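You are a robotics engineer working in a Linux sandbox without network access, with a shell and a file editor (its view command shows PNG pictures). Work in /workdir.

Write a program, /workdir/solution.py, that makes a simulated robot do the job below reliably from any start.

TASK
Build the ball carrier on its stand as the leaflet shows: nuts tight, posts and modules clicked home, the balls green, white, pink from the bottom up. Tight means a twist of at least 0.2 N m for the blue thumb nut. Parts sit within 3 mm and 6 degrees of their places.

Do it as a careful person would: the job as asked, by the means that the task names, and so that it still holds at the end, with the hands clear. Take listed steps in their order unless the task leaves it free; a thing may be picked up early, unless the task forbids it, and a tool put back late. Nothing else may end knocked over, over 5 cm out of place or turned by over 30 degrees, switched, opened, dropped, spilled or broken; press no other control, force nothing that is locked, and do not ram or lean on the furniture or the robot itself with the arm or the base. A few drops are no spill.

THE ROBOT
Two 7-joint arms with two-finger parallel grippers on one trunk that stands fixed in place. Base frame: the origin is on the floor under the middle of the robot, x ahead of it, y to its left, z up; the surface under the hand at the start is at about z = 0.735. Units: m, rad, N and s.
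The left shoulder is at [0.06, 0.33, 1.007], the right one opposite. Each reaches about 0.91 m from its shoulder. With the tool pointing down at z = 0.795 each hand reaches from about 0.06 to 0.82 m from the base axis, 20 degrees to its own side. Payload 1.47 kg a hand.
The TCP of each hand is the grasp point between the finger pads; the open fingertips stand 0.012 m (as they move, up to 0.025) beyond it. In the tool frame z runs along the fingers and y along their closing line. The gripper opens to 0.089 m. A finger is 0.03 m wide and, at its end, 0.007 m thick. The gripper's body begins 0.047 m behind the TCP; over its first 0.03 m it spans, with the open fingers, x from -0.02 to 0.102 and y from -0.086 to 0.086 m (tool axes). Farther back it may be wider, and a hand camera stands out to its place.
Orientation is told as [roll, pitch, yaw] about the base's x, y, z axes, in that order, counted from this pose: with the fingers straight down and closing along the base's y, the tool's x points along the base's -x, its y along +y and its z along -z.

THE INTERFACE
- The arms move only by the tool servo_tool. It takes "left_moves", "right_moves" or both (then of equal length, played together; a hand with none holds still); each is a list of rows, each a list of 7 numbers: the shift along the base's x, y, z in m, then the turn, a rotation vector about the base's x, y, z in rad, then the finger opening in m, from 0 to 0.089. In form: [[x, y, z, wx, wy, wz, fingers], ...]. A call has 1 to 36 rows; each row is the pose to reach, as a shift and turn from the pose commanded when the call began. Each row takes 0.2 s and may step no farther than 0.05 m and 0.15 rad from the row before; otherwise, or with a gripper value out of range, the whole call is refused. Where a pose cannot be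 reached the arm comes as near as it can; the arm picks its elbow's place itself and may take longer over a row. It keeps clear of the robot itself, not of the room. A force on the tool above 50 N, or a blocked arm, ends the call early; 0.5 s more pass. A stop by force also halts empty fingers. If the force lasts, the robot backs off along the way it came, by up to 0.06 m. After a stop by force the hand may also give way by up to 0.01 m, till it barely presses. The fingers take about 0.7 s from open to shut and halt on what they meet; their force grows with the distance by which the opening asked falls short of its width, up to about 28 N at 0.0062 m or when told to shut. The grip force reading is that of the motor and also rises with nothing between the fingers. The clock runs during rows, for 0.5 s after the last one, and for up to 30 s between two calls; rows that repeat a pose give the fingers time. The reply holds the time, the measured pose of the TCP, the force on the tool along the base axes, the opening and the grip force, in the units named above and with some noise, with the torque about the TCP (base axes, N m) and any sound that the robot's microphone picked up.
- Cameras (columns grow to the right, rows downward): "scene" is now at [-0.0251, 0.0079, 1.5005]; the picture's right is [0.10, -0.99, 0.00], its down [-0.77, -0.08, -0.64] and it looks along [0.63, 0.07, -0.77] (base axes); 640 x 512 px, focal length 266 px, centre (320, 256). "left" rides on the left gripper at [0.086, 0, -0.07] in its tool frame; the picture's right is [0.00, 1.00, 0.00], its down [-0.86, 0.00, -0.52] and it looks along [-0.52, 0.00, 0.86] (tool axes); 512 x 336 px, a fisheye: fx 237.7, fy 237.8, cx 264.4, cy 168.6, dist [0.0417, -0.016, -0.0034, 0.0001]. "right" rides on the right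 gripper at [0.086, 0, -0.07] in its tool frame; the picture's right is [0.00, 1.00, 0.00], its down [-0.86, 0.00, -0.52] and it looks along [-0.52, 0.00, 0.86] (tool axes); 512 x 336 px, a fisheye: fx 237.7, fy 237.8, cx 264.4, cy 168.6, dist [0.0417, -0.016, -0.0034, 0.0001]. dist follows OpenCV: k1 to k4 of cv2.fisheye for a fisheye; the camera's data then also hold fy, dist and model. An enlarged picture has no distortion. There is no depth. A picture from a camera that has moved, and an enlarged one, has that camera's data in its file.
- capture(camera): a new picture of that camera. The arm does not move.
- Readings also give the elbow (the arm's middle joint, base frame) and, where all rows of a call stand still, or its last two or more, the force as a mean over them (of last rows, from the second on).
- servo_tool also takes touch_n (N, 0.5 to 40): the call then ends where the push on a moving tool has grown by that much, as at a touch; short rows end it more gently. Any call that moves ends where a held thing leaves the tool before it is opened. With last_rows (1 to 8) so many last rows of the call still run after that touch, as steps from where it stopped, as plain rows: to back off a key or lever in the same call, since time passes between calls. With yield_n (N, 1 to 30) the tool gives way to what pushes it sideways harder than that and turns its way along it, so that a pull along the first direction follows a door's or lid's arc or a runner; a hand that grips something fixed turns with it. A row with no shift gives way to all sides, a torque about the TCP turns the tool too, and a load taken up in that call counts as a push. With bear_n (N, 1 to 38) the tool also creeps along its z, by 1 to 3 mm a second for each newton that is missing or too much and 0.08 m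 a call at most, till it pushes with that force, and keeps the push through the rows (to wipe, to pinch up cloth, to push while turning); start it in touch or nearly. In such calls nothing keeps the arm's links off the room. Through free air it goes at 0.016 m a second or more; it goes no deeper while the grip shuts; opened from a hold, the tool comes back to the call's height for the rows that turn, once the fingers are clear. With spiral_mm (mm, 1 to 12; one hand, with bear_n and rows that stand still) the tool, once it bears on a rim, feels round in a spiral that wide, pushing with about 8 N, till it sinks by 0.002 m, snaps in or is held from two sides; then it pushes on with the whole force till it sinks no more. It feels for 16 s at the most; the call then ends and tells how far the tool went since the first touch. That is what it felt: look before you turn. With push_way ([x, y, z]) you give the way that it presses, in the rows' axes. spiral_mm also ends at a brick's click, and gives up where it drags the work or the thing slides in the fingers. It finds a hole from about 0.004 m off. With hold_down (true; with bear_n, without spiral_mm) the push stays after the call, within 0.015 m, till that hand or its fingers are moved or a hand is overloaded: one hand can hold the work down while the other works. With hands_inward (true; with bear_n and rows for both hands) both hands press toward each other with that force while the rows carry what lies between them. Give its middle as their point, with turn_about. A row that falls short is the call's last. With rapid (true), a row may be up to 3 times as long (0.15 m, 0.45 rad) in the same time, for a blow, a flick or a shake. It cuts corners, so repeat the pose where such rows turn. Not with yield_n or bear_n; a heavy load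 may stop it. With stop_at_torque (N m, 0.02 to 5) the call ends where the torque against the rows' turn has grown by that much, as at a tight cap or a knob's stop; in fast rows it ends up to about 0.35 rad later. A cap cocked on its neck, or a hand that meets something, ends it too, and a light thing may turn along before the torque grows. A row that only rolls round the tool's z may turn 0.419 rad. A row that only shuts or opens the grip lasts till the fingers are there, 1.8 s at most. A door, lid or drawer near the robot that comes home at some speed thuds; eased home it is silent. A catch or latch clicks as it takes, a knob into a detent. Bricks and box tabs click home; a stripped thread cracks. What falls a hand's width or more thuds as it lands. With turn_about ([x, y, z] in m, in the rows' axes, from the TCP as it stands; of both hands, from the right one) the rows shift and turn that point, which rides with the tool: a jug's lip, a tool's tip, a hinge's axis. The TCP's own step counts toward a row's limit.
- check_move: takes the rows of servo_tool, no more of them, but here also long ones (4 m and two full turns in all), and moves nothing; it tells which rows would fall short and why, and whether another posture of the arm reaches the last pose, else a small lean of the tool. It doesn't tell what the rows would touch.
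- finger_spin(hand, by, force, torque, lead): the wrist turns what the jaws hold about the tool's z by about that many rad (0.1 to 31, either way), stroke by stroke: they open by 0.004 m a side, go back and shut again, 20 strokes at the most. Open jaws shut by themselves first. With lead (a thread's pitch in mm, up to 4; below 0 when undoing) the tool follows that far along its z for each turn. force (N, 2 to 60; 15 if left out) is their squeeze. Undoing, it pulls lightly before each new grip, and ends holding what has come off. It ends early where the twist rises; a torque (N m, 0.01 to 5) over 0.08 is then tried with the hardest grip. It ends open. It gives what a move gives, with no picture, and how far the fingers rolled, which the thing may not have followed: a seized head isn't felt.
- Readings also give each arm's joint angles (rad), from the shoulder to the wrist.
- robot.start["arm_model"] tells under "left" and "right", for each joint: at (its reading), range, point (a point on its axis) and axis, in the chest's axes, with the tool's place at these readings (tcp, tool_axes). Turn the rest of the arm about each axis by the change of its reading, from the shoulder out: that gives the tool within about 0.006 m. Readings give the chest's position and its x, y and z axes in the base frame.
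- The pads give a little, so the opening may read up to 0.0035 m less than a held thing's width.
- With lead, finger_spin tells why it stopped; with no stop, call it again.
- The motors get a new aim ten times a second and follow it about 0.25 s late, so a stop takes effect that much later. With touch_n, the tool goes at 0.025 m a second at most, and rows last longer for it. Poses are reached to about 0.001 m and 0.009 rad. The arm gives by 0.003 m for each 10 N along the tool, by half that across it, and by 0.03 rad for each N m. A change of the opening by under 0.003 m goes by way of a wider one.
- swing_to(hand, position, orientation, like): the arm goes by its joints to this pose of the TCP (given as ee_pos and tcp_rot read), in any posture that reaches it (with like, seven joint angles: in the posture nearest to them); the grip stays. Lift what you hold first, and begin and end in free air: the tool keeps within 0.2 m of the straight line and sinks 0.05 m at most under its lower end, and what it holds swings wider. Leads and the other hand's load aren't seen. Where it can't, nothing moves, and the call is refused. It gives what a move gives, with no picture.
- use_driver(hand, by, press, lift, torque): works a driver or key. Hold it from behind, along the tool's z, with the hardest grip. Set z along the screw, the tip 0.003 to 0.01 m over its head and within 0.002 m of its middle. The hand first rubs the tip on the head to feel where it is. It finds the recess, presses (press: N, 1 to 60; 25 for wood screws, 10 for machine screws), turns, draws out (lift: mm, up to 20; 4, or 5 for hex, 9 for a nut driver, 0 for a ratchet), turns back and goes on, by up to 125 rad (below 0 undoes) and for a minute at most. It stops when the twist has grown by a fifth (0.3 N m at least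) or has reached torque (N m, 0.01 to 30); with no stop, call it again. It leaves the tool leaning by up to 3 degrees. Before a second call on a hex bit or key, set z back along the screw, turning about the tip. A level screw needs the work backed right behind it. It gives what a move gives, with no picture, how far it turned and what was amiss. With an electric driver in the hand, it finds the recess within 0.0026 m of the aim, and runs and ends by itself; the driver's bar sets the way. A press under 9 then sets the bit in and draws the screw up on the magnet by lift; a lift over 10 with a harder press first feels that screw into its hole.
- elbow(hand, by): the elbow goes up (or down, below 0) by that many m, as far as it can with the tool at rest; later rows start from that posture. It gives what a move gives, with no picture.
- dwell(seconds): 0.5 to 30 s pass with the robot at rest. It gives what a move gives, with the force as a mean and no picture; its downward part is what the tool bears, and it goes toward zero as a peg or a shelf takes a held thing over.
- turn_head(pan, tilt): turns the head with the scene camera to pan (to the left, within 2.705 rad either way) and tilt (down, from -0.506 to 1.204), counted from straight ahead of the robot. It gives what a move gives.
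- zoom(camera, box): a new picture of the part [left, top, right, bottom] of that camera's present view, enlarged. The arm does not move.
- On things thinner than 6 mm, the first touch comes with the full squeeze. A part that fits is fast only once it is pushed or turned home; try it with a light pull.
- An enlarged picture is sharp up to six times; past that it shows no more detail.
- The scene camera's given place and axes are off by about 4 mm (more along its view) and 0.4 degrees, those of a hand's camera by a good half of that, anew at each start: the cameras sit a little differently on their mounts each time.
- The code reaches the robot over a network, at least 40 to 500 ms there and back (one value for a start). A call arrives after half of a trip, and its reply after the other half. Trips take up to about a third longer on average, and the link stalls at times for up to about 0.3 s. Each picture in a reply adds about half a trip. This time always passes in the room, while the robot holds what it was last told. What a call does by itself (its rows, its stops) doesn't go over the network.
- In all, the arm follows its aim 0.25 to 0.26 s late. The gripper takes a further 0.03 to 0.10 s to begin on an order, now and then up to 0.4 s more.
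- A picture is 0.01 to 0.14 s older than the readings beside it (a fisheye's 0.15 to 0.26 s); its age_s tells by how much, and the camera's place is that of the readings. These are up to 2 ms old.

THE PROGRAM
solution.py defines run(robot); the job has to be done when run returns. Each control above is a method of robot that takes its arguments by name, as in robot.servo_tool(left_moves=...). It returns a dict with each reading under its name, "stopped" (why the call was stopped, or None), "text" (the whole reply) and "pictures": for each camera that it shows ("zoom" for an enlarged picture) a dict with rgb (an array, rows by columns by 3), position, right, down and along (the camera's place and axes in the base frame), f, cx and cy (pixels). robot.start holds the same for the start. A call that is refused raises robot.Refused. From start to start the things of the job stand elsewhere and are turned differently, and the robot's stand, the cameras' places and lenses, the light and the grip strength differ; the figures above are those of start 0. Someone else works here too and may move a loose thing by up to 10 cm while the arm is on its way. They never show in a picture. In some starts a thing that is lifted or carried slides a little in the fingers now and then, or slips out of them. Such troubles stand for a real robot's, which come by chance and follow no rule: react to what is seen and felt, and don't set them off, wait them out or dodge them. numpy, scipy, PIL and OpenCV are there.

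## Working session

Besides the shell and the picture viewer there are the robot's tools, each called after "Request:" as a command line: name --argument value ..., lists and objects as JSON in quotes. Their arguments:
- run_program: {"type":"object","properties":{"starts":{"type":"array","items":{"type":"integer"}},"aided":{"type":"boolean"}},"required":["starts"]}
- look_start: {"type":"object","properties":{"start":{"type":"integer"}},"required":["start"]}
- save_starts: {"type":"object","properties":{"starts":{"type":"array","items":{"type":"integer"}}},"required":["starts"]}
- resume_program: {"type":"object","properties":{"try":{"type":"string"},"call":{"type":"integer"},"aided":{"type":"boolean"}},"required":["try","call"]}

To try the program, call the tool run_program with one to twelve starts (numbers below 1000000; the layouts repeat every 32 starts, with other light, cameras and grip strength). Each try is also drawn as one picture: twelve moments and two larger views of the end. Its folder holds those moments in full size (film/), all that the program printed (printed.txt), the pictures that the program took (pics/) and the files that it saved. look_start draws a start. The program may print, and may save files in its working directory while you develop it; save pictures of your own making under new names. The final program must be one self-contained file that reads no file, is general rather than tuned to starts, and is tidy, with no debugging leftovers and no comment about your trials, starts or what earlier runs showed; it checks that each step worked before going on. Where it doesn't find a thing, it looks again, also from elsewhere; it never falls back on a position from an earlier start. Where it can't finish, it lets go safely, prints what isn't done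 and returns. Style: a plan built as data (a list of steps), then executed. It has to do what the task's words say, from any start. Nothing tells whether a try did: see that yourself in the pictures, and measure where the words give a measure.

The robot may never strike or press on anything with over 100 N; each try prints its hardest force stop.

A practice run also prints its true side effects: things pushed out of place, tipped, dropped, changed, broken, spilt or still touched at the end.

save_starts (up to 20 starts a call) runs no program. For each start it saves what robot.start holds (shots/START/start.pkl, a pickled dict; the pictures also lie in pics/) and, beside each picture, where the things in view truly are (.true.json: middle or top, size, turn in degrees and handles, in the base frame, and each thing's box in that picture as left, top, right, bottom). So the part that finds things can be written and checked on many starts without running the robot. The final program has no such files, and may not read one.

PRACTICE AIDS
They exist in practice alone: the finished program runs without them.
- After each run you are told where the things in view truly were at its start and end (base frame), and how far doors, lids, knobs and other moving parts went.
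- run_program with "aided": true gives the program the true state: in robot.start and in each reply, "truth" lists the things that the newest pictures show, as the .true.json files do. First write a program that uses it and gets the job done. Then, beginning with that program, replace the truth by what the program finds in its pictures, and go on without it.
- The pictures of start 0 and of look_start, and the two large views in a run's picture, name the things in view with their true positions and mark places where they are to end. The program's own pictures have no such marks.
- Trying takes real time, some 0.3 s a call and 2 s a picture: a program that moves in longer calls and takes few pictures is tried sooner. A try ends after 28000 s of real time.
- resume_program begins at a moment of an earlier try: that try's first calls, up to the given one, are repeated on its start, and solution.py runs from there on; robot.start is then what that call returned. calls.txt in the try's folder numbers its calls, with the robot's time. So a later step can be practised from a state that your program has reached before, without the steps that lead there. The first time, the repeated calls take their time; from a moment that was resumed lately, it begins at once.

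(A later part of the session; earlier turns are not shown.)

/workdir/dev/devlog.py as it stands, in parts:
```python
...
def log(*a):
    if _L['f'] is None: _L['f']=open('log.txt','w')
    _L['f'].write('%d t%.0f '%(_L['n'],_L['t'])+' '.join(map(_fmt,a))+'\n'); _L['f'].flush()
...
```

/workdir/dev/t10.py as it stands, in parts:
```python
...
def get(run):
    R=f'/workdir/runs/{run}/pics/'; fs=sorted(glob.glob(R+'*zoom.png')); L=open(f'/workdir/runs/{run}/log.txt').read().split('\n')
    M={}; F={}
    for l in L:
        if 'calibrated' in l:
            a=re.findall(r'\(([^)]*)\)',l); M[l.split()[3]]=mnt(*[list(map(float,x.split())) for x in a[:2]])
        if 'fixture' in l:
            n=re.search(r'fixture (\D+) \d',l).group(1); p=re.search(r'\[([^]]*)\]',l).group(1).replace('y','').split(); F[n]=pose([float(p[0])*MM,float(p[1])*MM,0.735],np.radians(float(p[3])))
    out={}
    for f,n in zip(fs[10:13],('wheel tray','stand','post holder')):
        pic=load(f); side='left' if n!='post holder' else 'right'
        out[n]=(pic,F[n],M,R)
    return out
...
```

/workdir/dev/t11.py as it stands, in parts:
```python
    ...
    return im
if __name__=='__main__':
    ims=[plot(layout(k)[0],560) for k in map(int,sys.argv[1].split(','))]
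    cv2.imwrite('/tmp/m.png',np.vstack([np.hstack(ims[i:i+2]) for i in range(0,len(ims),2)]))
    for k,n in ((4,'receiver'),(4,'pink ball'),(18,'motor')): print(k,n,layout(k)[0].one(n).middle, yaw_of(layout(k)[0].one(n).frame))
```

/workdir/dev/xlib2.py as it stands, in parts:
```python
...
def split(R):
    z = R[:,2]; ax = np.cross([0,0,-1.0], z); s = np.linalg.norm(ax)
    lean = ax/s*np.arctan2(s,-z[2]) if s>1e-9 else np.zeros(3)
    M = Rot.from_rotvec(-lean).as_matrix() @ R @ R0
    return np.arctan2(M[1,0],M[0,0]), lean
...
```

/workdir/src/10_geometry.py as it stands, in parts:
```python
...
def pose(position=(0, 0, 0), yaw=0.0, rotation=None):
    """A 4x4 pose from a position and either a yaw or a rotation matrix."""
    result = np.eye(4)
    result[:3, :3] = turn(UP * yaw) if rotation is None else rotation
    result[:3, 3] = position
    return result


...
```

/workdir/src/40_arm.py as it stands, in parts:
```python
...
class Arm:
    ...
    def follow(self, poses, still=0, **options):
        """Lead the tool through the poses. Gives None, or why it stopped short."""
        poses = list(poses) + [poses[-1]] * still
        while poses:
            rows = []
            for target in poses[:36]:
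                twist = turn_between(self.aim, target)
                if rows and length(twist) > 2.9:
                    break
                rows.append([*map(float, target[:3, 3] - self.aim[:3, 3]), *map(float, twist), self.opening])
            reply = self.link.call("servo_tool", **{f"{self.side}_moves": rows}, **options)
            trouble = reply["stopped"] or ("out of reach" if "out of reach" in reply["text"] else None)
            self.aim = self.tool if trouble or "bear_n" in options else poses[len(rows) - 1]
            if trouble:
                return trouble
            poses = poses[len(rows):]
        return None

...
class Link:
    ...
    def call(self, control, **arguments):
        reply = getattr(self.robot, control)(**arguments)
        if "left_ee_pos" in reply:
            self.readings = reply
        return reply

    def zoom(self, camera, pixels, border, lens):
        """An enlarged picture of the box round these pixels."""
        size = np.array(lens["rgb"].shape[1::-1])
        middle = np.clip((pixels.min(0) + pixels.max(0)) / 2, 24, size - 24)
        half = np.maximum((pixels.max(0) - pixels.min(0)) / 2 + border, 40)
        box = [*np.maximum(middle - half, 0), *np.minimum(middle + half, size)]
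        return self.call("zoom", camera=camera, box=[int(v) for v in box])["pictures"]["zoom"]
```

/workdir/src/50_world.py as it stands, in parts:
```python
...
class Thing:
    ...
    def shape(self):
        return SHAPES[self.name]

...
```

```bash
cd /workdir; grep -v "doubt" runs/013_start11/log.txt | tail -n +6 | sed 's/the commanded pose.*//; s/stopped in row [0-9]* ([a-z]* hand)://; s/servo_tool//; s/ elbow / e/' | cut -c1-210 | sed -n '1,400p' | awk '/STEP 6/{p=1} p' | head -150
```

```text
221 t763 === STEP 6 headlamp real 764
224 t769 MOVE headlamp left 0 0.00 [413.4 -34.1 -0.0 y-56.4] to None
226 t776 inspect headlamp 0.77 [415.2 -34.9 0.0 y-55.9] [413.4 -34.1 -0.0 y-56.4]
231 t784 closed 29.90 29.10 (18.70) (0.50 -1.30 -0.30) (0.62 -0.40 0.50) (0.21 0.00 0.21) e(64.37 69.14 -18.85)
234 t790 review [621.8 179.4 75.2 y-90.5 t-0.1,0.0] kept 0.73 [622.5 179.6 75.3 y-90.8 t-0.1,0.1] slid 0.78 [622.4 178.6 75.7 y-90.1 t-3.6,0.6] 29.90 e(29.07 86.31 -18.34)
235 t790 sight deck 0.91 [621.7 61.0 46.0 y-90.6] [622.3 60.4 46.0 y-90.6]
237 t794 above [623.0 176.7 64.6 y-90.8 t-0.1,0.1] [623.0 177.0 56.0 y-90.6]
238 t795    >  heard: snap /  TOUCH heard: snap
238 t795 lowered 0.18 [623.1 176.6 56.2 y-90.6 t0.0,0.2] (0.70 -1.50 -1.60) (0.12 0.01 0.11)
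239 t803    >  the left tool went since the first touch: [0.0019, 0.0079, -0.0168] /  it sank and bears again, or is held from two sides
239 t803 pressed -17.98 [626.1 180.9 38.6 y-92.3 t-6.4,0.0] (1.00 -0.10 2.90) (0.03 -0.02 0.05)
240 t806 pressed -18.81 [627.4 180.4 37.8 y-92.7 t-6.9,0.2] (-12.00 5.20 30.40) (-0.18 0.56 -0.22)
243 t810 verify 0.84 [621.9 175.3 57.6 y-89.2 t-2.0,0.1] [623.0 177.0 56.0 y-90.6]
243 t810 === STEP 7 motor real 820
246 t815 MOVE motor right 0 0.77 [524.7 -245.5 0.0 y101.9] to None
248 t822 inspect motor 0.67 [525.4 -245.8 -0.0 y103.2] [524.7 -245.5 0.0 y101.9]
253 t830 closed 24.70 24.00 (19.10) (-0.70 0.80 0.80) (0.53 -0.04 0.80) (-0.36 -0.20 -0.18) e(9.10 -58.25 -5.14)
257 t839 review [620.1 -47.9 75.3 y-90.7 t-0.2,0.0] kept 0.57 [619.0 -48.4 75.4 y-90.4 t-0.2,-0.1] slid 0.55 [618.1 -48.5 76.3 y-90.5 t-0.7,0.8] 24.70 e(57.81 -101.35 -45.12)
258 t839 sight deck 0.79 [621.9 59.5 46.0 y-89.7] [621.7 61.0 46.0 y-90.6]
264 t848 above [622.3 -50.1 65.5 y-89.7 t-0.1,0.1] [622.4 -50.5 56.0 y-89.7]
265 t850    >  heard: snap /  TOUCH heard: snap
265 t850 lowered 0.37 [621.7 -49.9 56.4 y-89.8 t0.1,0.1] (0.20 -0.50 -1.20) (0.06 0.00 -0.03)
266 t858    >  the right tool went since the first touch: [-0.0002, -0.0101, -0.0149] /  it sank and bears again, or is held from two sides
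266 t858 pressed -14.83 [623.2 -59.8 40.9 y-89.0 t0.2,-1.1] (0.00 0.30 2.20) (-0.12 0.06 0.02)
267 t861 pressed -15.86 [625.3 -59.5 39.8 y-88.6 t0.8,-1.5] (-11.30 -9.40 28.10) (0.04 0.27 0.32)
270 t865 verify 0.66 [620.4 -51.6 56.8 y-90.3 t-1.3,1.1] [622.4 -50.5 56.0 y-89.7]
270 t865 === STEP 8 battery real 872
273 t871 MOVE battery left 0 0.00 [402.4 -129.0 -0.0 y90.0] to None
275 t879 inspect battery 0.92 [403.5 -128.5 -0.0 y90.3] [402.4 -129.0 -0.0 y90.0]
280 t887 closed 52.10 52.00 (18.80) (0.10 0.70 0.60) (-0.29 0.27 0.65) (-0.06 -0.00 -0.20) e(-143.98 -99.13 -88.63)
284 t897 review [622.9 22.7 74.9 y-89.4 t-0.1,-0.1] kept 0.93 [622.2 23.4 74.9 y-90.0 t-0.2,-0.1] slid 0.96 [622.2 22.3 74.7 y-89.9 t-5.1,0.1] 52.10 e(-60.78 -139.86 -111.13)
285 t897 sight deck 0.88 [622.0 59.8 46.0 y-90.4] [621.9 59.5 46.0 y-89.7]
288 t902 above [621.6 21.6 65.4 y-90.5 t-0.2,0.0] [621.7 21.8 56.0 y-90.4]
289 t904    >  heard: snap /  TOUCH heard: snap
289 t904 lowered 0.14 [621.4 21.7 56.1 y-90.5 t-0.2,-0.0] (1.10 0.30 -2.00) (0.09 -0.04 0.04)
290 t919    >  the left tool went since the first touch: [0.0009, 0.0001, -0.0048] /  it sank and bears again, or is held from two sides
290 t919 pressed -4.75 [622.1 21.8 51.2 y-89.7 t-0.2,0.5] (0.10 0.20 -0.50) (0.02 -0.05 0.01)
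291 t921 pressed -5.46 [622.4 21.7 50.5 y-89.6 t-0.2,0.0] (-14.70 4.70 29.40) (0.15 0.15 0.10)
292 t924    >  heard: pop heard: pop
294 t926 verify 0.95 [622.0 22.2 56.7 y-89.1 t-0.2,-0.2] [621.7 21.8 56.0 y-90.4]
294 t926 === STEP 9 receiver real 944
297 t931 MOVE receiver left 0 0.03 [362.4 -289.0 -0.0 y0.0] to None
299 t940 inspect receiver 0.85 [361.5 -285.9 0.0 y0.4] [362.4 -289.0 -0.0 y0.0]
303 t946 closed 48.10 48.00 (18.20) (-0.30 0.30 -0.50) (-0.12 0.01 0.55) (0.34 0.00 0.10) e(-75.38 -37.48 -39.25)
307 t958 review [621.7 20.7 99.0 y-90.6 t0.2,0.1] kept 0.77 [620.7 20.5 99.0 y-90.8 t0.2,0.0] slid 0.74 [620.8 21.0 99.5 y-90.4 t1.0,-0.3] 48.10 e(-60.46 -137.96 -108.27)
308 t958 sight deck 0.92 [622.1 60.4 46.0 y-89.5] [622.0 59.8 46.0 y-90.4]
312 t965 above [622.4 22.4 89.3 y-89.3 t0.1,0.1] [622.4 22.4 80.0 y-89.5]
313 t966    >  heard: snap /  TOUCH heard: snap
313 t966 lowered 6.55 [621.7 23.8 86.5 y-89.3 t0.1,0.1] (-0.80 -0.60 -0.30) (0.00 0.00 0.01)
314 t969    >  the left tool went since the first touch: [-0.0001, 0.0, -0.0052] / heard: snap /  it sank and bears again, or is held from two sides heard: snap
314 t969 pressed -4.45 [621.5 22.7 75.5 y-89.4 t0.1,0.1] (0.30 0.10 0.60) (0.01 0.02 -0.03)
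315 t972 pressed -4.65 [622.1 22.5 75.3 y-89.4 t-0.0,0.1] (-11.10 2.50 30.20) (0.16 0.54 0.07)
316 t974    >  heard: pop heard: pop
318 t976 verify 1.00 [622.6 22.9 81.6 y-89.1 t0.7,-0.2] [622.4 22.4 80.0 y-89.5]
318 t976 === STEP 10 post real 995
321 t982 MOVE post right 10 0.78 [683.4 -309.8 15.0 y90.1] to None
323 t990 inspect post 0.83 [683.0 -309.6 15.0 y90.1 t-0.3,-0.1] [683.4 -309.8 15.0 y90.1]
328 t998 closed 12.10 11.80 (18.00) (0.30 0.80 -0.10) (0.17 0.61 -0.12) (-0.18 0.36 -0.00) e(3.57 160.25 -120.48)
331 t1007 review [595.6 108.8 79.7 y-89.8 t0.1,-0.1] kept 0.59 [594.3 108.2 79.5 y-89.7 t0.0,-0.1] slid 0.68 [594.2 108.2 79.6 y-89.9 t0.0,2.5] 12.10 e(-59.39 94.59 -67.07)
332 t1007 sight deck 0.94 [622.0 59.5 46.0 y-89.5] [622.1 60.4 46.0 y-89.5]
338 t1016 above [596.0 104.3 68.3 y-89.3] [595.7 105.3 56.0 y-89.5]
339 t1018    >   TOUCH
339 t1018 lowered 1.99 [597.2 105.3 58.0 y-89.2] (-0.10 0.30 0.60) (-0.01 0.04 -0.01)
340 t1021    >  the right tool went since the first touch: [-0.0016, 0.0, -0.0072] / heard: snap /  it sank and bears again, or is held from two sides heard: snap
340 t1021 pressed -5.71 [597.1 105.4 50.3 y-89.0 t0.4,-0.7] (-0.30 -0.20 0.90) (0.01 0.08 0.06)
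341 t1023 pressed -6.89 [600.9 106.3 49.1 y-89.1 t0.5,-1.7] (-7.40 -2.90 29.30) (-0.25 0.34 -0.02)
344 t1027 verify 0.78 [592.9 105.9 57.2 y-89.5 t0.2,2.2] [595.7 105.3 56.0 y-89.5]
344 t1027 === STEP 11 post real 1041
347 t1034 MOVE post right 10 2.38 [683.3 -263.8 15.0 y90.1] to None
349 t1041 inspect post 0.82 [682.7 -264.0 15.0 y90.1 t-1.1,-0.0] [683.3 -263.8 15.0 y90.1]
353 t1049 closed 12.00 11.80 (16.00) (0.20 0.20 0.10) (0.66 0.21 -0.05) (0.05 -0.19 -0.15) e(-9.96 134.55 -67.80)
357 t1060 review [646.9 105.5 80.0 y-89.6 t-0.0,-0.3] kept 0.56 [645.5 103.7 79.7 y-89.4 t-0.1,-0.3] slid 0.45 [644.8 103.9 79.1 y-89.6 t-0.7,2.4] 12.00 e(-24.16 40.31 -17.98)
358 t1060 sight deck 0.86 [620.9 59.6 46.0 y-89.8] [622.0 59.5 46.0 y-89.5]
364 t1068 above [646.1 106.2 67.4 y-89.8 t0.3,0.1] [646.8 105.7 56.0 y-89.8]
365 t1070    >   TOUCH
365 t1070 lowered 9.19 [645.8 105.4 65.2 y-89.9 t0.3,0.2] (-0.20 1.00 0.60) (0.05 -0.03 0.00)
366 t1087    >  the right tool went since the first touch: [0.0019, 0.0011, -0.002]
366 t1087 pressed 6.99 [649.7 107.3 63.0 y-90.1 t0.6,-0.5] (0.20 1.30 7.80) (0.13 0.00 0.01)
369 t1091 review [647.1 107.2 77.6 y-89.6 t0.2,-0.1] kept 0.50 [647.9 108.0 77.8 y-89.8 t0.3,-0.1] slid 0.42 [642.8 105.7 76.3 y-89.7 t-1.1,3.6] 12.00 e(-24.18 40.72 -22.57)
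370 t1091 sight deck 0.87 [621.2 59.5 46.0 y-89.8] [620.9 59.6 46.0 y-89.8]
376 t1099 above [646.9 106.1 67.7 y-89.9 t0.3,-0.2] [647.0 105.6 56.0 y-89.8]
377 t1101    >   TOUCH
377 t1101 lowered 7.68 [647.1 106.8 63.7 y-89.9 t0.4,-0.2] (0.90 -0.20 0.80) (0.05 0.02 -0.01)
378 t1118    >  the right tool went since the first touch: [0.0022, 0.0016, -0.0021]
378 t1118 pressed 5.19 [650.9 108.5 61.2 y-90.3 t0.4,-0.7] (0.70 -0.20 7.40) (0.09 -0.05 -0.02)
381 t1122 review [647.9 104.0 80.4 y-89.9 t-0.1,0.1] kept 0.38 [647.3 103.9 80.3 y-90.7 t0.5,0.3] slid 0.44 [644.3 101.7 81.3 y-89.9 t-1.9,3.8] 12.00 e(-21.02 40.87 -23.39)
382 t1122 sight deck 0.88 [621.3 59.6 46.0 y-89.8] [621.2 59.5 46.0 y-89.8]
384 t1125 above [646.6 105.5 68.2 y-90.2 t-0.0,0.2] [647.2 105.7 56.0 y-89.8]
385 t1127    >   TOUCH
385 t1127 lowered 5.30 [646.9 106.3 61.3 y-90.1 t0.0,0.3] (1.40 0.60 0.20) (0.00 0.01 0.03)
386 t1144    >  the right tool went since the first touch: [-0.0021, -0.0006, -0.0017]
386 t1144 pressed 3.50 [645.9 105.5 59.5 y-88.8 t-0.1,-0.3] (1.30 0.80 8.10) (-0.07 -0.08 0.00)
387 t1147 pressed -0.89 [649.5 107.8 55.1 y-89.7 t0.3,-1.2] (-0.30 -1.10 30.40) (-0.30 0.19 -0.03)
389 t1150    >  heard: thud heard: thud
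390 t1150 verify 0.06 [650.2 107.0 55.9 y-89.8 t2.1,-2.1] [647.2 105.7 56.0 y-89.8]
390 t1150 === STEP 12 post real 1173
393 t1157 MOVE post right 0 0.53 [683.3 -217.8 15.0 y90.1] to None
395 t1164 inspect post 0.88 [683.0 -217.3 14.9 y90.1 t0.2,-0.2] [683.3 -217.8 15.0 y90.1]
402 t1175 closed 12.10 11.80 (16.50) (0.20 0.80 0.10) (-0.88 -0.98 -0.29) (0.34 -0.07 0.33) e(21.76 -88.86 -29.11)
406 t1187 review [593.5 54.0 78.1 y-89.9 t0.1,0.3] kept 0.32 [592.6 54.6 78.1 y-89.9 t0.1,0.6] slid 0.38 [592.2 48.6 81.2 y-89.9 t-4.1,0.8] 12.10 e(71.35 -68.33 -52.26)
407 t1187 sight deck 0.87 [621.4 59.1 46.0 y-89.7] [621.3 59.6 46.0 y-89.8]
413 t1196 above [595.6 53.5 66.9 y-89.8 t0.1,0.2] [595.5 53.0 56.0 y-89.7]
414 t1197    >   TOUCH
414 t1197 lowered 9.89 [594.6 53.8 65.9 y-89.8 t0.1,0.2] (-0.60 -0.10 1.00) (-0.01 -0.01 -0.03)
415 t1214    >  the right tool went since the first touch: [0.0019, 0.0005, -0.0025]
415 t1214 pressed 7.18 [597.2 55.3 63.2 y-90.3 t0.4,-0.1] (-1.10 1.10 7.90) (0.13 0.13 -0.01)
418 t1219 review [597.2 53.0 80.0 y-89.5 t0.1,-0.1] kept 0.24 [597.5 53.0 80.0 y-89.5 t0.1,-0.2] slid 0.19 [597.8 54.9 76.4 y-89.5 t5.4,-0.4] 12.10 e(62.64 -65.72 -42.05)
418 t1219 TROUBLE the post has shifted in the hand
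422 t1232 review [683.2 -216.0 45.4 y90.2 t0.1,-0.4] kept 0.72 [682.2 -213.7 45.4 y90.2 t0.1,-0.4] slid 0.53 [682.3 -212.8 43.6 y90.2 t0.7,-0.4] 11.60 e(17.69 -78.75 -17.17)
424 t1235    >   TOUCH
424 t1235 lowered -2.30 [683.1 -217.2 12.6 y90.2 t0.1,-0.3] (-0.30 -0.30 0.00) (-0.06 0.01 0.02)
431 t1246 MOVE post right 0 0.51 [683.0 -217.3 14.9 y90.1 t0.2,-0.2] to None
433 t1253 inspect post 0.88 [683.5 -217.8 14.8 y90.1 t0.2,-0.2] [683.0 -217.3 14.9 y90.1 t0.2,-0.2]
436 t1260 closed 11.70 11.80 (15.90) (-0.40 0.60 -0.10) (-0.03 0.34 1.56) (-0.12 0.08 -0.08) e(19.99 -85.04 -21.86)
440 t1272 review [595.4 53.7 80.3 y-89.9 t-0.0,0.1] kept 0.31 [594.4 54.5 80.3 y-89.9 t-0.1,0.1] slid 0.40 [594.3 48.6 83.7 y-89.9 t-4.6,0.1] 11.70 e(66.47 -65.22 -47.52)
441 t1272 sight deck 0.86 [621.3 59.1 46.0 y-89.7] [621.4 59.1 46.0 y-89.7]
443 t1275 above [595.4 52.5 68.2 y-89.4 t-0.1,0.0] [595.3 53.0 56.0 y-89.7]
444 t1276    >   TOUCH
444 t1276 lowered 12.13 [596.2 53.3 68.1 y-89.4] (0.60 0.40 0.50) (0.02 0.02 -0.02)
445 t1294    >  the right tool went since the first touch: [0.0021, 0.0004, -0.0021]
445 t1294 pressed 9.85 [598.1 56.1 65.9 y-89.9 t0.8,0.2] (-1.40 0.20 7.70) (0.09 0.20 0.01)
448 t1298 review [594.3 51.8 78.0 y-90.0 t-0.1,0.1] kept 0.36 [593.9 48.7 78.0 y-90.1 t-0.0,0.3] slid 0.38 [593.5 48.8 79.1 y-90.0 t-0.2,0.7] 11.70 e(64.09 -63.84 -43.56)
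449 t1298 sight deck 0.91 [621.5 59.0 46.0 y-89.7] [621.3 59.1 46.0 y-89.7]
455 t1307 above [595.7 52.6 68.1 y-90.1 t-0.0,-0.1] [595.6 52.9 56.0 y-89.7]
456 t1308    >   TOUCH
456 t1308 lowered 9.83 [596.9 54.0 65.8 y-90.1 t-0.0,-0.3] (-0.60 0.10 0.00) (0.02 -0.03 0.00)
457 t1325    >  the right tool went since the first touch: [0.0018, 0.0001, -0.0021]
457 t1325 pressed 7.72 [598.6 54.6 63.7 y-90.5 t0.4,-0.2] (-2.10 1.00 8.10) (0.13 0.13 -0.01)
460 t1330 review [595.9 50.8 79.0 y-89.5 t-0.0,0.2] kept 0.18 [596.7 49.9 79.0 y-89.5] slid 0.32 [598.1 46.0 81.2 y-89.6 t-4.4,-0.8] 11.70 e(59.06 -63.26 -34.27)
461 t1330 sight deck 0.91 [621.7 58.9 46.0 y-89.7] [621.5 59.0 46.0 y-89.7]
467 t1339 above [595.4 53.4 68.0 y-89.7 t0.0,0.4] [595.7 52.8 56.0 y-89.7]
468 t1340    >   TOUCH
468 t1340 lowered 11.95 [595.4 53.5 68.0 y-89.7 t0.0,0.4] (-0.20 -0.60 1.20) (-0.02 0.04 0.01)
469 t1357    >  the right tool went since the first touch: [0.0021, -0.0018, -0.0022]
469 t1357 pressed 9.70 [597.1 53.5 65.7 y-90.8 t0.7,0.5] (-1.00 0.00 8.00) (0.07 0.25 -0.01)
470 t1358 TROUBLE the post did not go home
474 t1371 review [683.2 -217.5 46.8 y90.3 t0.5,-0.0] kept 0.47 [682.1 -215.3 46.7 y90.3 t0.4,-0.0] slid 0.68 [683.1 -223.5 45.8 y90.3 t-3.6,-0.5] 11.80 e(11.59 -53.37 -11.92)
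477 t1375    >   TOUCH
477 t1375 lowered -0.73 [683.4 -216.7 14.1 y90.3 t0.1,0.0] (0.70 -0.20 0.20) (-0.03 0.08 0.00)
484 t1386 MOVE post right 0 0.52 [683.5 -217.8 14.8 y90.1 t0.2,-0.2] to None
486 t1393 inspect post 0.88 [683.4 -217.3 14.8 y90.1 t0.2,-0.2] [683.5 -217.8 14.8 y90.1 t0.2,-0.2]
492 t1403 closed 11.60 11.80 (15.80) (-1.00 0.40 1.10) (0.31 0.54 -0.39) (0.36 -0.20 0.10) e(12.31 -60.62 -13.02)
496 t1415 review [598.3 51.2 77.9 y-89.7 t0.2,-0.2] kept 0.26 [598.3 52.0 77.9 y-89.7 t0.1,-0.2] slid 0.28 [598.8 44.5 78.1 y-89.7 t-2.7,-0.4] 11.60 e(56.61 -61.25 -33.73)
496 t1415 TROUBLE the post has shifted in the hand
500 t1427 review [683.7 -216.7 44.6 y90.3 t0.2,-0.3] kept 0.77 [683.2 -217.1 44.6 y90.3 t0.1,-0.5] slid 0.60 [682.8 -216.5 43.1 y90.3 t-0.2,-0.1] 11.60 e(13.26 -57.77 -10.88)
504 t1432    >   TOUCH
504 t1432 lowered 9.11 [684.3 -216.4 23.9 y90.1 t0.4,-0.1] (-0.40 0.40 0.20) (0.00 -0.01 -0.01)
505 t1450    >  the right tool went since the first touch: [0.0003, 0.0011, -0.0023]
505 t1450 pressed 6.61 [686.0 -214.9 21.4 y89.7 t0.2,-0.5] (-0.50 -0.80 7.70) (-0.02 0.05 -0.05)
512 t1461 MOVE post right 0 0.52 [683.4 -217.3 14.8 y90.1 t0.2,-0.2] to None
```

View /workdir/runs/013_start11/film.png

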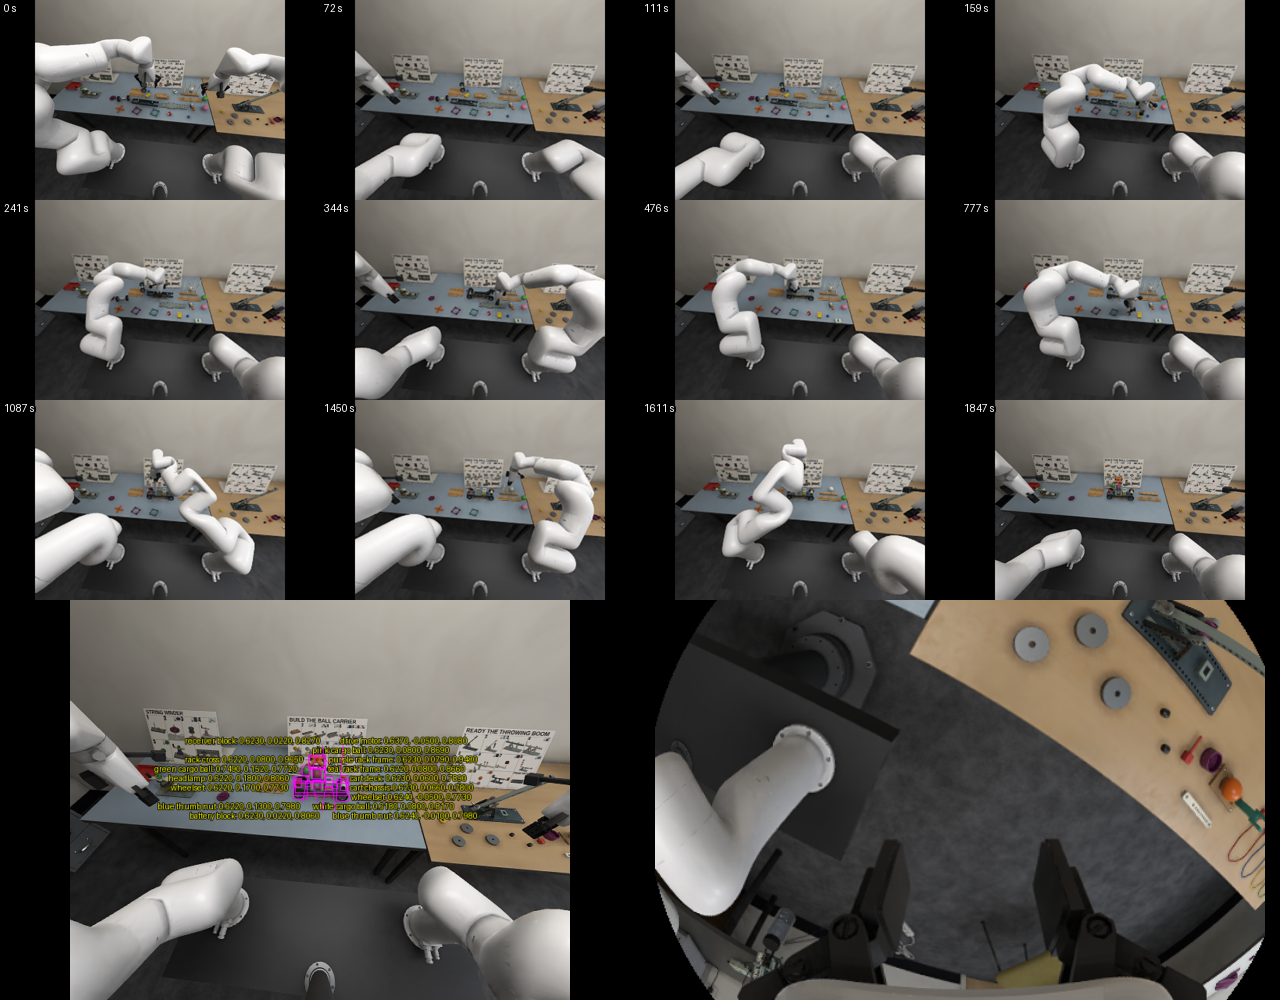

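```bash
cd /workdir && cat > dev/lg.sh <<'EOF'
#!/bin/bash
# lg.sh run fromstep tostep [pattern]
grep -v "doubt" /workdir/runs/$1/log.txt | sed 's/the commanded pose.*//; s/stopped in row [0-9]* ([a-z]* hand)://; s/servo_tool//; s/ elbow / e/; s/the [a-z]* tool went since the first touch/went/; s/it sank and bears again, or is held from two sides/SANK/; s/ heard: [a-z]*$//' | awk -v a="STEP $2 " -v b="STEP $3 " 'index($0,a){p=1} index($0,b){p=0} p' | grep -E "${4:-.}" | cut -c1-190
EOF
chmod +x dev/lg.sh; dev/lg.sh 013_start11 12 99 | tail -n 68; dev/lg.sh 013_start11 0 6 'STEP|MOVE|>|lowered|pressed|verify|spun|TROUBLE'
```

```text
551 t1555 sight deck 0.92 [621.3 59.2 46.0 y-89.7] [621.4 59.2 46.0 y-89.7]
557 t1564 above [647.1 53.5 67.6 y-89.8 t-0.2,-0.2] [647.3 53.3 56.0 y-89.7]
558 t1566    >   TOUCH
558 t1566 lowered 1.76 [647.8 53.8 57.8 y-89.8 t-0.1,-0.1] (0.50 0.10 1.60) (0.01 0.03 0.01)
559 t1569    >  went: [0.0008, -0.0007, -0.0077] / heard: snap /  SANK
559 t1569 pressed -6.24 [648.3 53.1 49.8 y-89.8 t-0.0,0.1] (-0.40 0.00 0.10) (-0.01 -0.05 -0.02)
560 t1571 pressed -6.86 [651.2 54.3 49.1 y-89.6 t0.2,-0.3] (-3.50 -2.20 29.40) (-0.19 0.66 0.03)
563 t1575 verify 0.62 [646.4 52.0 56.5 y-89.7 t-1.1,1.6] [647.3 53.3 56.0 y-89.7]
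563 t1575 === STEP 14 teal frame real 1586
566 t1581 MOVE teal frame left 0 0.00 [417.3 105.4 -0.0 y72.4] to None
568 t1587 inspect teal frame 0.76 [417.2 105.0 0.0 y72.3] [417.3 105.4 -0.0 y72.4]
571 t1592 closed 64.90 64.40 (17.60) (0.90 0.20 -0.50) (-0.45 -0.19 -0.63) (0.05 0.16 0.04) e(-59.95 -92.33 -21.91)
575 t1605 review [619.1 78.8 245.5 y-90.2 t-0.2,0.3] kept 0.65 [618.1 79.3 245.6 y-90.2 t-0.2,0.4] slid 0.70 [618.0 79.4 246.0 y-90.5 t-0.7,0.9] 64.90 e(-25.36 -127.37 -70.57)
576 t1605 sight deck 0.87 [622.4 60.5 46.0 y-89.6] [621.3 59.2 46.0 y-89.7]
582 t1613 above [622.0 79.7 234.6 y-89.3 t0.3,-0.4] [622.2 80.5 126.0 y-89.6]
583 t1618 lowered 44.69 [623.4 80.3 170.7 y-89.4 t0.3,-0.3] (-0.60 0.60 -0.90) (0.02 0.00 -0.04)
586 t1622 verify 0.78 [621.4 80.4 127.2 y-89.6 t-0.3,-0.2] [622.2 80.5 126.0 y-89.6]
586 t1622 === STEP 15 purple frame real 1621
589 t1627 MOVE purple frame left 0 0.33 [417.8 278.4 -0.0 y65.2] to None
591 t1632 inspect purple frame 0.82 [418.8 277.9 0.0 y65.6] [417.8 278.4 -0.0 y65.2]
597 t1641 closed 65.00 64.40 (17.60) (0.50 0.50 0.80) (-0.16 -0.54 -0.83) (0.16 -0.07 0.03) e(4.28 27.94 -1.35)
601 t1653 review [622.3 81.0 245.2 y-89.6 t0.1,0.3] kept 0.12 [622.2 81.8 245.2 y-89.6 t0.0,0.3] slid 0.73 [621.6 81.8 240.7 y-84.0 t-1.1,0.4] 65.00 e(30.54 52.43 -14.21)
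602 t1653 sight deck 0.89 [622.4 60.7 46.0 y-89.6] [622.4 60.5 46.0 y-89.6]
606 t1659 above [622.5 80.3 234.0 y-89.7 t-0.3,-0.2] [622.3 80.7 208.0 y-89.6]
607 t1662    >   TOUCH
607 t1662 lowered 0.59 [622.3 79.8 208.6 y-89.7 t-0.3,-0.1] (0.60 0.00 0.90) (0.02 0.02 -0.01)
610 t1665 verify 0.83 [622.7 80.2 208.8 y-89.7 t0.0,0.1] [622.3 80.7 208.0 y-89.6]
610 t1665 === STEP 16 green ball real 1662
613 t1671 MOVE green ball right 0 1.62 [623.3 -386.0 0.0 y0.4] to None
615 t1678 inspect green ball 0.93 [624.0 -384.5 0.0 y0.0] [623.3 -386.0 0.0 y0.4]
619 t1685 closed 51.60 52.00 (15.00) (-0.80 0.30 -0.90) (0.52 -0.65 1.15) (0.20 0.04 -0.35) e(-11.18 -98.95 -22.61)
623 t1698 review [620.7 79.6 232.3 y-89.3 t-0.1,-0.1] kept 0.49 [620.3 77.5 231.6 y-89.3 t-0.0,-0.2] slid 0.61 [620.6 79.0 232.6 y-89.3 t1.1,-0.5] 51.60 e(76.11 -79.02 -69.07)
624 t1698 sight deck 0.88 [621.3 59.1 46.0 y-89.6] [622.4 60.7 46.0 y-89.6]
630 t1707 above [621.2 79.4 219.0 y-89.8 t-0.0,-0.2] [621.2 79.1 56.0 y-89.6]
631 t1708 lowered 147.86 [620.5 78.9 203.9 y-89.8 t-0.0,-0.2] (-0.90 0.30 0.20) (0.00 -0.02 0.02)
632 t1710    >  heard: thud
634 t1712 verify 0.11 [622.2 84.5 55.5 y-89.6 t-2.2,0.4] [621.2 79.1 56.0 y-89.6]
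634 t1712 === STEP 17 white ball real 1695
638 t1721 MOVE white ball right 0 1.58 [739.2 -268.4 -0.0 y-0.0] to None
640 t1728 inspect white ball 0.78 [739.9 -267.2 0.0 y-0.0] [739.2 -268.4 -0.0 y-0.0]
645 t1737 closed 51.60 52.00 (13.70) (-0.30 -0.10 -0.40) (0.67 0.41 1.05) (-0.05 0.03 0.39) e(3.68 -41.43 -8.16)
648 t1746 review [622.9 79.7 230.6 y-90.0 t0.4,-0.2] kept 0.10 [622.2 79.9 230.5 y-89.9 t0.3,-0.2] slid 0.32 [621.0 79.0 232.1 y-89.8 t1.8,-3.2] 51.60 e(38.12 -32.12 -12.76)
649 t1746 sight deck 0.81 [621.8 59.2 46.0 y-89.6] [621.3 59.1 46.0 y-89.6]
655 t1755 above [621.7 78.8 219.3 y-89.9 t0.1,-0.1] [621.7 79.2 108.0 y-89.6]
656 t1757 lowered 97.14 [622.9 79.5 205.1 y-89.9 t0.1,-0.1] (0.00 -0.20 -0.60) (-0.03 -0.01 -0.04)
657 t1758    >  heard: thud
658 t1760    >  right hand out of reach, approached as far as the arm can: row 5 (row 5: the arm is stretched; short by 0.011 m and 0.0 rad)
659 t1760 verify 0.66 [623.8 79.2 107.4 y-89.6 t-0.0,0.9] [621.7 79.2 108.0 y-89.6]
659 t1760 === STEP 18 pink ball real 1730
662 t1766 MOVE pink ball right 0 1.62 [505.7 -362.6 -0.0 y0.4] to None
664 t1773 inspect pink ball 0.93 [506.6 -361.4 0.0 y0.0] [505.7 -362.6 -0.0 y0.4]
669 t1781 closed 51.60 52.00 (14.00) (0.20 0.60 -0.10) (-0.48 0.12 -0.65) (-0.37 0.36 -0.24) e(-7.52 -58.81 -4.69)
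672 t1791 review [622.5 78.7 228.9 y-89.5 t0.2,-0.2] kept 0.45 [621.9 77.9 228.8 y-89.6 t0.3,-0.2] slid 0.45 [622.3 78.3 229.1 y-89.5 t1.2,-0.6] 51.60 e(46.28 -40.61 -22.60)
673 t1791 sight deck 0.84 [621.6 59.5 46.0 y-89.6] [621.8 59.2 46.0 y-89.6]
675 t1795 above [621.4 79.5 219.7 y-89.6 t-0.3,0.3] [621.5 79.5 160.0 y-89.6]
676 t1796 lowered 44.86 [622.2 79.1 204.9 y-89.6 t-0.3,0.3] (-0.50 0.10 -0.60) (0.01 0.02 0.00)
677 t1797    >  heard: thud
679 t1799 verify 0.04 [616.6 79.5 161.4 y-89.6 t-0.0,-2.0] [621.5 79.5 160.0 y-89.6]
679 t1799 === STEP 19 cross real 1759
683 t1809 MOVE cross left 0 0.04 [422.9 446.9 -0.0 y35.9] to None
685 t1814 inspect cross 0.71 [422.8 445.4 -0.0 y36.1] [422.9 446.9 -0.0 y35.9]
689 t1821 closed 17.60 17.70 (16.90) (-0.50 -0.80 -1.10) (0.34 0.76 -0.43) (-0.07 -0.16 -0.18) e(3.88 -11.09 2.14)
692 t1829 review [622.9 80.8 243.2 y-89.2 t-0.1,0.2] kept 0.84 [622.6 81.2 243.1 y-89.1 t-0.0,0.5] slid 0.83 [622.6 81.3 243.0 y-89.1 t0.0,0.8] 17.60 e(4.86 9.51 1.82)
693 t1829 sight deck 0.75 [621.4 60.3 46.0 y-89.6] [621.6 59.5 46.0 y-89.6]
698 t1837 above [621.5 80.6 234.0 y-89.9 t0.1,-0.3] [621.3 80.3 218.0 y-89.6]
699 t1839    >   TOUCH
699 t1839 lowered -0.32 [622.0 80.4 217.7 y-89.9 t0.1,-0.3] (0.10 0.30 0.80) (0.01 0.03 0.02)
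702 t1842 verify 0.90 [621.5 80.6 217.9 y-90.0 t-0.3,0.7] [621.3 80.3 218.0 y-89.6]
34 t118 === STEP 0 chassis real 129
37 t124 MOVE battery left 0 0.00 [610.6 205.7 -0.0 y45.7] to [402.4 -129.0 -0.0 y90.0]
53 t156    >   TOUCH
53 t156 lowered -0.21 [403.7 -128.3 -0.2 y90.1 t-0.0,0.1] (0.00 -0.80 0.30) (0.03 -0.03 -0.04)
58 t165 MOVE receiver right 0 0.45 [699.9 -84.5 0.0 y123.5] to [362.4 -289.0 -0.0 y0.0]
71 t200    >   TOUCH
71 t200 lowered 0.18 [361.3 -287.5 0.2 y0.3] (-0.40 0.80 0.40) (0.00 0.02 -0.02)
76 t207 MOVE chassis left 0 0.00 [519.2 213.5 -0.0 y-93.3] to None
94 t240    >   TOUCH
94 t240 lowered 0.64 [622.6 60.4 22.6 y-90.4 t0.2,0.2] (0.40 0.30 -1.50) (-0.01 -0.03 -0.02)
97 t243 verify 0.65 [622.8 60.5 22.1 y-90.3 t-0.0,0.1] [622.9 60.0 22.0 y-90.5]
97 t243 === STEP 1 wheelset real 251
100 t248 MOVE wheelset left 0 1.34 [534.7 443.2 0.0 y13.3] to None
118 t280 lowered 4.29 [622.2 170.6 14.8 y-90.5 t0.4,0.4] (0.50 0.00 -1.00) (0.02 -0.02 0.01)
121 t284 verify 0.76 [623.1 170.6 10.1 y-90.9 t-0.0,-0.2] [622.9 170.5 10.5 y-90.2]
121 t284 === STEP 2 wheelset real 285
125 t290 MOVE wheelset left 0 0.64 [714.3 273.7 -0.0 y109.1] to None
142 t322    >   TOUCH
142 t322 lowered 8.01 [620.9 -49.4 18.5 y-91.0 t0.0,-0.2] (0.30 -0.30 -0.30) (-0.02 0.01 0.00)
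143 t326    >  went: [0.0007, -0.0008, -0.008] /  SANK
143 t326 pressed -7.19 [621.5 -50.4 3.3 y-90.3 t-0.6,0.5] (-0.80 0.80 1.70) (-0.01 0.06 0.06)
144 t327 lowered 2.31 [620.5 -49.9 12.8 y-90.1 t-0.4,0.6] (-0.90 3.00 -1.10) (0.07 0.03 0.08)
147 t330 verify 0.81 [621.1 -49.4 10.7 y-90.3 t0.3,-0.1] [621.2 -48.6 10.5 y-90.9]
147 t330 === STEP 3 deck real 326
150 t336 MOVE deck right 0 1.60 [511.1 -65.3 0.0 y-90.0] to None
169 t372    >   TOUCH
169 t372 lowered 0.08 [621.9 58.6 46.1 y-89.9 t-0.1,0.2] (0.70 0.20 1.30) (-0.17 0.04 -0.02)
172 t375 verify 0.96 [621.3 59.1 46.2 y-89.9 t-0.2,0.1] [622.3 58.6 46.0 y-90.2]
172 t375 === STEP 4 nut real 358
175 t381 MOVE nut left 0 0.02 [681.8 211.1 -0.0 y0.4] to None
191 t413    >   TOUCH
191 t413 lowered 7.61 [621.7 129.9 63.6 y-90.1 t0.2,0.2] (0.50 -0.30 0.30) (0.04 0.06 -0.02)
192 t476    > finger_spin fingers rolled: 20.769 / strokes: 7
192 t476 spun 3.71 [621.8 129.2 59.7 y-20.6 t-0.8,-0.6] (-0.40 -0.20 -0.50) (0.00 0.00 0.02) 39.00
193 t535    > finger_spin fingers rolled: 15.708 / strokes: 6
193 t535 spun 0.41 [620.3 129.7 56.4 y-20.4 t-0.5,0.1] (-0.10 -0.70 0.30) (-0.01 -0.01 -0.02) 39.80
194 t571    > finger_spin fingers rolled: 2.356 / strokes: 4 / stopped: the twist at the wrist rose to the torque asked for
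194 t571 spun -0.20 [622.7 126.6 55.8 y45.2 t-0.1,0.2] (0.20 -0.10 0.30) (-0.02 0.00 0.00) 38.00
197 t574 verify 0.79 [624.5 131.7 54.7 y-89.8 t1.8,-2.5] [621.3 130.1 56.0 y-89.9]
197 t574 === STEP 5 nut real 577
200 t580 MOVE nut left 0 0.00 [402.9 -205.3 -0.0 y0.4] to None
215 t613    >   TOUCH
215 t613 lowered 7.23 [620.9 -10.3 63.2 y-90.8 t-0.2,-0.0] (0.30 -0.30 0.00) (-0.04 0.02 -0.01)
216 t676    > finger_spin fingers rolled: 20.944 / strokes: 7
216 t676 spun 3.32 [623.1 -10.2 59.3 y-30.9 t0.4,-0.8] (0.10 0.30 0.80) (0.01 0.01 0.01) 38.60
217 t735    > finger_spin fingers rolled: 15.708 / strokes: 6
217 t735 spun 1.14 [623.5 -10.5 57.1 y-31.1 t-0.3,0.1] (-0.50 -0.10 -0.30) (-0.04 -0.01 0.01) 38.60
218 t760    > finger_spin fingers rolled: 1.466 / strokes: 3 / stopped: the twist at the wrist rose to the torque asked for
218 t760 spun 1.32 [623.7 -8.9 57.3 y55.6 t-0.4,0.3] (0.00 0.30 0.20) (0.01 0.02 0.00) 39.00
221 t763 verify 0.80 [622.5 -7.7 54.8 y-90.7 t2.4,-1.0] [621.5 -9.6 56.0 y-90.6]
```

```bash
cd /workdir && tail -5 runs/013_start5/log.txt | cut -c1-400; tail -4 runs/013_start5/arms.txt;  echo; cat runs/013_start17/log.txt | cut -c1-300; echo; dev/lg.sh 013_start7 4 99 | cut -c1-250;  grep doubt runs/013_start7/log.txt | tail -3
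```

```text
16 t69 calibrated right 4 0.88 (-0.79 -0.42 7.59) (0.21 0.23 -0.09) [428.9 -150.5 -0.0 y-92.0]
26 t98 calibrated left 4 0.95 (-3.99 -0.99 0.50) (-0.15 0.22 -0.15) [427.4 -150.2 0.0 y-91.9]
28 t105 fixture wheel tray 0.96 [557.3 284.9 -0.0 y90.1] [551.0 289.2 -0.0 y90.1]
30 t109 fixture stand 1.00 [522.5 9.9 0.0 y-89.9] [516.4 13.9 -0.0 y-90.1]
31 t113    > servo_tool left hand out of reach, approached as far as the arm can: row 10 (row 10: joint 1 at its end (1 is at the shoulder); short by 0.029 m and 0.07 rad)
25 servo_tool l [0.3859, -0.1184, 0.8388] [-0.007, 0.352, -2.426] q [1.719, 0.63, -0.775, 1.792, 0.098, 0.944, 1.689] e [0.0683, 0.1227, 1.222] w 0.0889
27 servo_tool l [0.5296, 0.3317, 0.9444] [0.0, 0.345, 2.009] q [1.471, -0.721, -1.424, 2.199, -0.506, 0.948, -0.827] e [0.093, 0.521, 1.2341] w 0.0889
29 servo_tool l [0.5441, 0.0547, 0.853] [0.002, 0.353, 0.966] q [2.567, -1.007, -1.855, 1.74, -0.667, 1.131, -1.323] e [0.3024, 0.424, 1.1526] w 0.0889
31 servo_tool l [0.5128, -0.1631, 0.9305] [0.002, 0.33, 1.537] q [3.067, -1.257, -1.569, 1.391, -1.168, 1.311, -0.291] e [0.3415, 0.3013, 1.0977] w 0.0889


153 t368 === STEP 4 nut real 355
157 t378 MOVE nut right 0 0.00 [350.5 275.7 -0.0 y-0.5] to None
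159 t387 inspect nut 0.72 [353.8 276.5 -0.0 y-0.0] [350.5 275.7 -0.0 y-0.5]
163 t393 closed 25.30 25.60 (20.80) (0.00 0.30 0.70) (0.24 1.18 0.23) (0.06 -0.11 0.24) e(-85.20 41.79 -39.74)
166 t399 review [521.6 128.4 81.7 y-89.7 t-0.1,-0.1] kept 0.43 [521.9 128.2 81.7 y-89.7 t-0.0,-0.1] slid 0.64 [521.8 125.3 79.3 y-89.7 t-6.0,-0.2] 25.30 e(-84.36 94.09 -67.20)
167 t399 sight deck 0.73 [524.5 60.3 46.0 y-89.4] [522.2 59.1 46.0 y-89.7]
169 t403 above [524.0 130.3 71.0 y-89.6 t0.1,-0.1] [523.9 130.3 56.0 y-89.4]
170 t404    >   TOUCH
170 t404 lowered 9.48 [523.9 130.6 65.5 y-89.6 t0.1,-0.1] (-0.20 0.10 0.00) (0.00 0.01 0.01)
171 t467    > finger_spin fingers rolled: 19.722 / strokes: 7
171 t467 spun 11.64 [525.8 132.9 67.8 y39.7 t9.5,-4.4] (-0.60 0.40 0.60) (-0.02 0.04 0.00) 39.50
172 t469    > finger_spin fingers rolled: 0.0 / strokes: 0 / stopped: the jaws are shut, and hold nothing
172 t469 spun 14.73 [527.2 131.6 70.8 y39.8 t9.3,-4.7] (-0.30 -0.30 0.20) (-0.03 -0.03 0.00) 0.00
173 t471    > finger_spin fingers rolled: 0.0 / strokes: 0 / stopped: the jaws are shut, and hold nothing
173 t471 spun 14.74 [527.3 131.7 70.9 y39.8 t9.4,-4.8] (0.10 -0.50 0.10) (0.00 -0.02 -0.03) 0.00
174 t473    > finger_spin fingers rolled: 0.0 / strokes: 0 / stopped: the jaws are shut, and hold nothing
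174 t473 spun 14.74 [527.3 131.7 70.9 y39.8 t9.4,-4.8] (0.10 -0.50 -1.10) (0.00 0.00 -0.02) 0.00
175 t476    > finger_spin fingers rolled: 0.0 / strokes: 0 / stopped: the jaws are shut, and hold nothing
175 t476 spun 14.74 [527.3 131.7 70.9 y39.8 t9.4,-4.8] (0.00 -0.20 0.10) (0.02 -0.01 -0.02) 0.00
176 t478    > finger_spin fingers rolled: 0.0 / strokes: 0 / stopped: the jaws are shut, and hold nothing
176 t478 spun 14.74 [527.3 131.7 70.9 y39.8 t9.4,-4.8] (-0.80 0.00 -0.90) (-0.04 -0.01 -0.01) 0.00
176 t478 TROUBLE the nut did not come tight
195 t525 TROUBLE the nut is nowhere to be seen
213 t568 TROUBLE the nut is nowhere to be seen
231 t611 TROUBLE the nut is nowhere to be seencat: runs/013_start17/log.txt: No such file or directory
```

```bash
cd /workdir && cat > dev/pic.py <<'EOF'
# pic.py run cols scale call...  -> /tmp/m.png
import sys,glob,cv2,numpy as np
def picmap(run):
    R=f'/workdir/runs/{run}/'; calls=[int(l.split()[0]) for l in open(R+'calls.txt') if l.split()[-1]=='zoom']
    fs=sorted(glob.glob(R+'pics/*zoom.png'),key=lambda f:int(f.split('/')[-1].split('_')[0]))
    if len(calls)!=len(fs): print('mismatch',len(calls),len(fs))
    return dict(zip(calls,fs))
if __name__=='__main__':
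    cols,sc=int(sys.argv[2]),float(sys.argv[3]); ims=[]; run=sys.argv[1]
    for c in sys.argv[4:]:
        if ':' in c: run,c=c.split(':')
        i=cv2.imread(picmap(run)[int(c)]); i=(255*(i/255.)**0.8).astype(np.uint8)
        i=cv2.resize(i,None,fx=sc,fy=sc,interpolation=cv2.INTER_AREA if sc<1 else cv2.INTER_CUBIC); cv2.putText(i,c,(3,14),0,0.5,(0,255,255),1); ims.append(i)
    H=max(i.shape[0] for i in ims); W=max(i.shape[1] for i in ims); M=np.zeros((-(-len(ims)//cols)*H,cols*W,3),np.uint8)
    for k,i in enumerate(ims): M[k//cols*H:k//cols*H+i.shape[0],k%cols*W:k%cols*W+i.shape[1]]=i
    cv2.imwrite('/tmp/m.png',M)
EOF
python dev/pic.py 013_start11 4 0.7 331 332 357 358 406 407 440 441; ls runs/013_start11/pics | wc -l; sed -n '/^16[89] /,/^173 /p' runs/013_start7/arms.txt; grep -E "^(19[1-4]|21[5-8]) " runs/013_start11/arms.txt
```

```text
342
168 servo_tool r [0.5246, 0.1302, 0.8354] [0.002, 0.103, -1.56] q [-1.698, -1.059, 2.025, 1.367, 1.058, 1.262, -1.326] e [0.1422, -0.0706, 1.1303] w 0.0253
169 servo_tool r [0.5237, 0.13, 0.8362] [0.002, 0.103, -1.56] q [-1.695, -1.058, 2.023, 1.372, 1.056, 1.264, -1.326] e [0.1407, -0.0729, 1.1332] w 0.0253
170 servo_tool r [0.5236, 0.1303, 0.8307] [0.002, 0.103, -1.56] q [-1.695, -1.065, 2.028, 1.374, 1.063, 1.255, -1.328] e [0.1411, -0.0706, 1.1284] w 0.0253
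171 finger_spin r [0.5238, 0.1279, 0.8325] [0.077, -0.065, 0.704] q [-1.634, -1.234, 1.789, 1.361, 1.292, 1.421, 2.632] e [0.1305, -0.0513, 1.0924] w 0.0395
172 finger_spin r [0.5251, 0.1267, 0.8356] [0.072, -0.066, 0.705] q [-1.632, -1.23, 1.784, 1.361, 1.286, 1.421, 2.63] e [0.1271, -0.0527, 1.0963] w 0.0
173 finger_spin r [0.5252, 0.1268, 0.8356] [0.071, -0.068, 0.705] q [-1.632, -1.23, 1.784, 1.363, 1.286, 1.419, 2.628] e [0.1271, -0.0527, 1.0963] w 0.0
191 servo_tool l [0.6227, 0.1294, 0.825] [0.0, 0.003, -1.567] q [0.702, 0.628, -0.44, 1.649, 0.312, 0.935, 1.723] e [0.233, 0.2113, 1.2161] w 0.026
192 finger_spin l [0.6222, 0.1303, 0.8211] [-0.005, -0.016, -0.354] q [-0.188, 0.686, 0.649, 1.665, -0.487, 0.942, -2.857] e [0.2791, 0.3395, 1.2052] w 0.039
193 finger_spin l [0.621, 0.1307, 0.8178] [-0.005, -0.003, -0.351] q [-0.208, 0.707, 0.679, 1.655, -0.513, 0.963, -2.84] e [0.2837, 0.3431, 1.2015] w 0.0398
194 finger_spin l [0.6224, 0.1276, 0.8172] [0.005, 0.003, 0.794] q [-0.038, 0.653, 0.469, 1.644, -0.347, 0.934, -1.789] e [0.274, 0.3133, 1.2115] w 0.038
215 servo_tool l [0.622, -0.0097, 0.8259] [-0.007, -0.002, -1.583] q [0.627, 0.799, -0.126, 1.292, 0.108, 1.063, 2.044] e [0.2646, 0.1911, 1.1742] w 0.0252
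216 finger_spin l [0.6228, -0.0092, 0.822] [0.006, -0.007, -0.538] q [0.113, 0.909, 0.668, 1.29, -0.578, 1.127, -2.843] e [0.3135, 0.2688, 1.1552] w 0.0386
217 finger_spin l [0.6236, -0.0092, 0.8198] [-0.012, 0.0, -0.541] q [0.115, 0.92, 0.665, 1.274, -0.56, 1.133, -2.864] e [0.3124, 0.2699, 1.1518] w 0.0386
218 finger_spin l [0.6226, -0.0086, 0.82] [-0.007, 0.01, 0.972] q [0.265, 0.834, 0.405, 1.311, -0.33, 1.056, -1.457] e [0.2959, 0.2472, 1.1697] w 0.039
```

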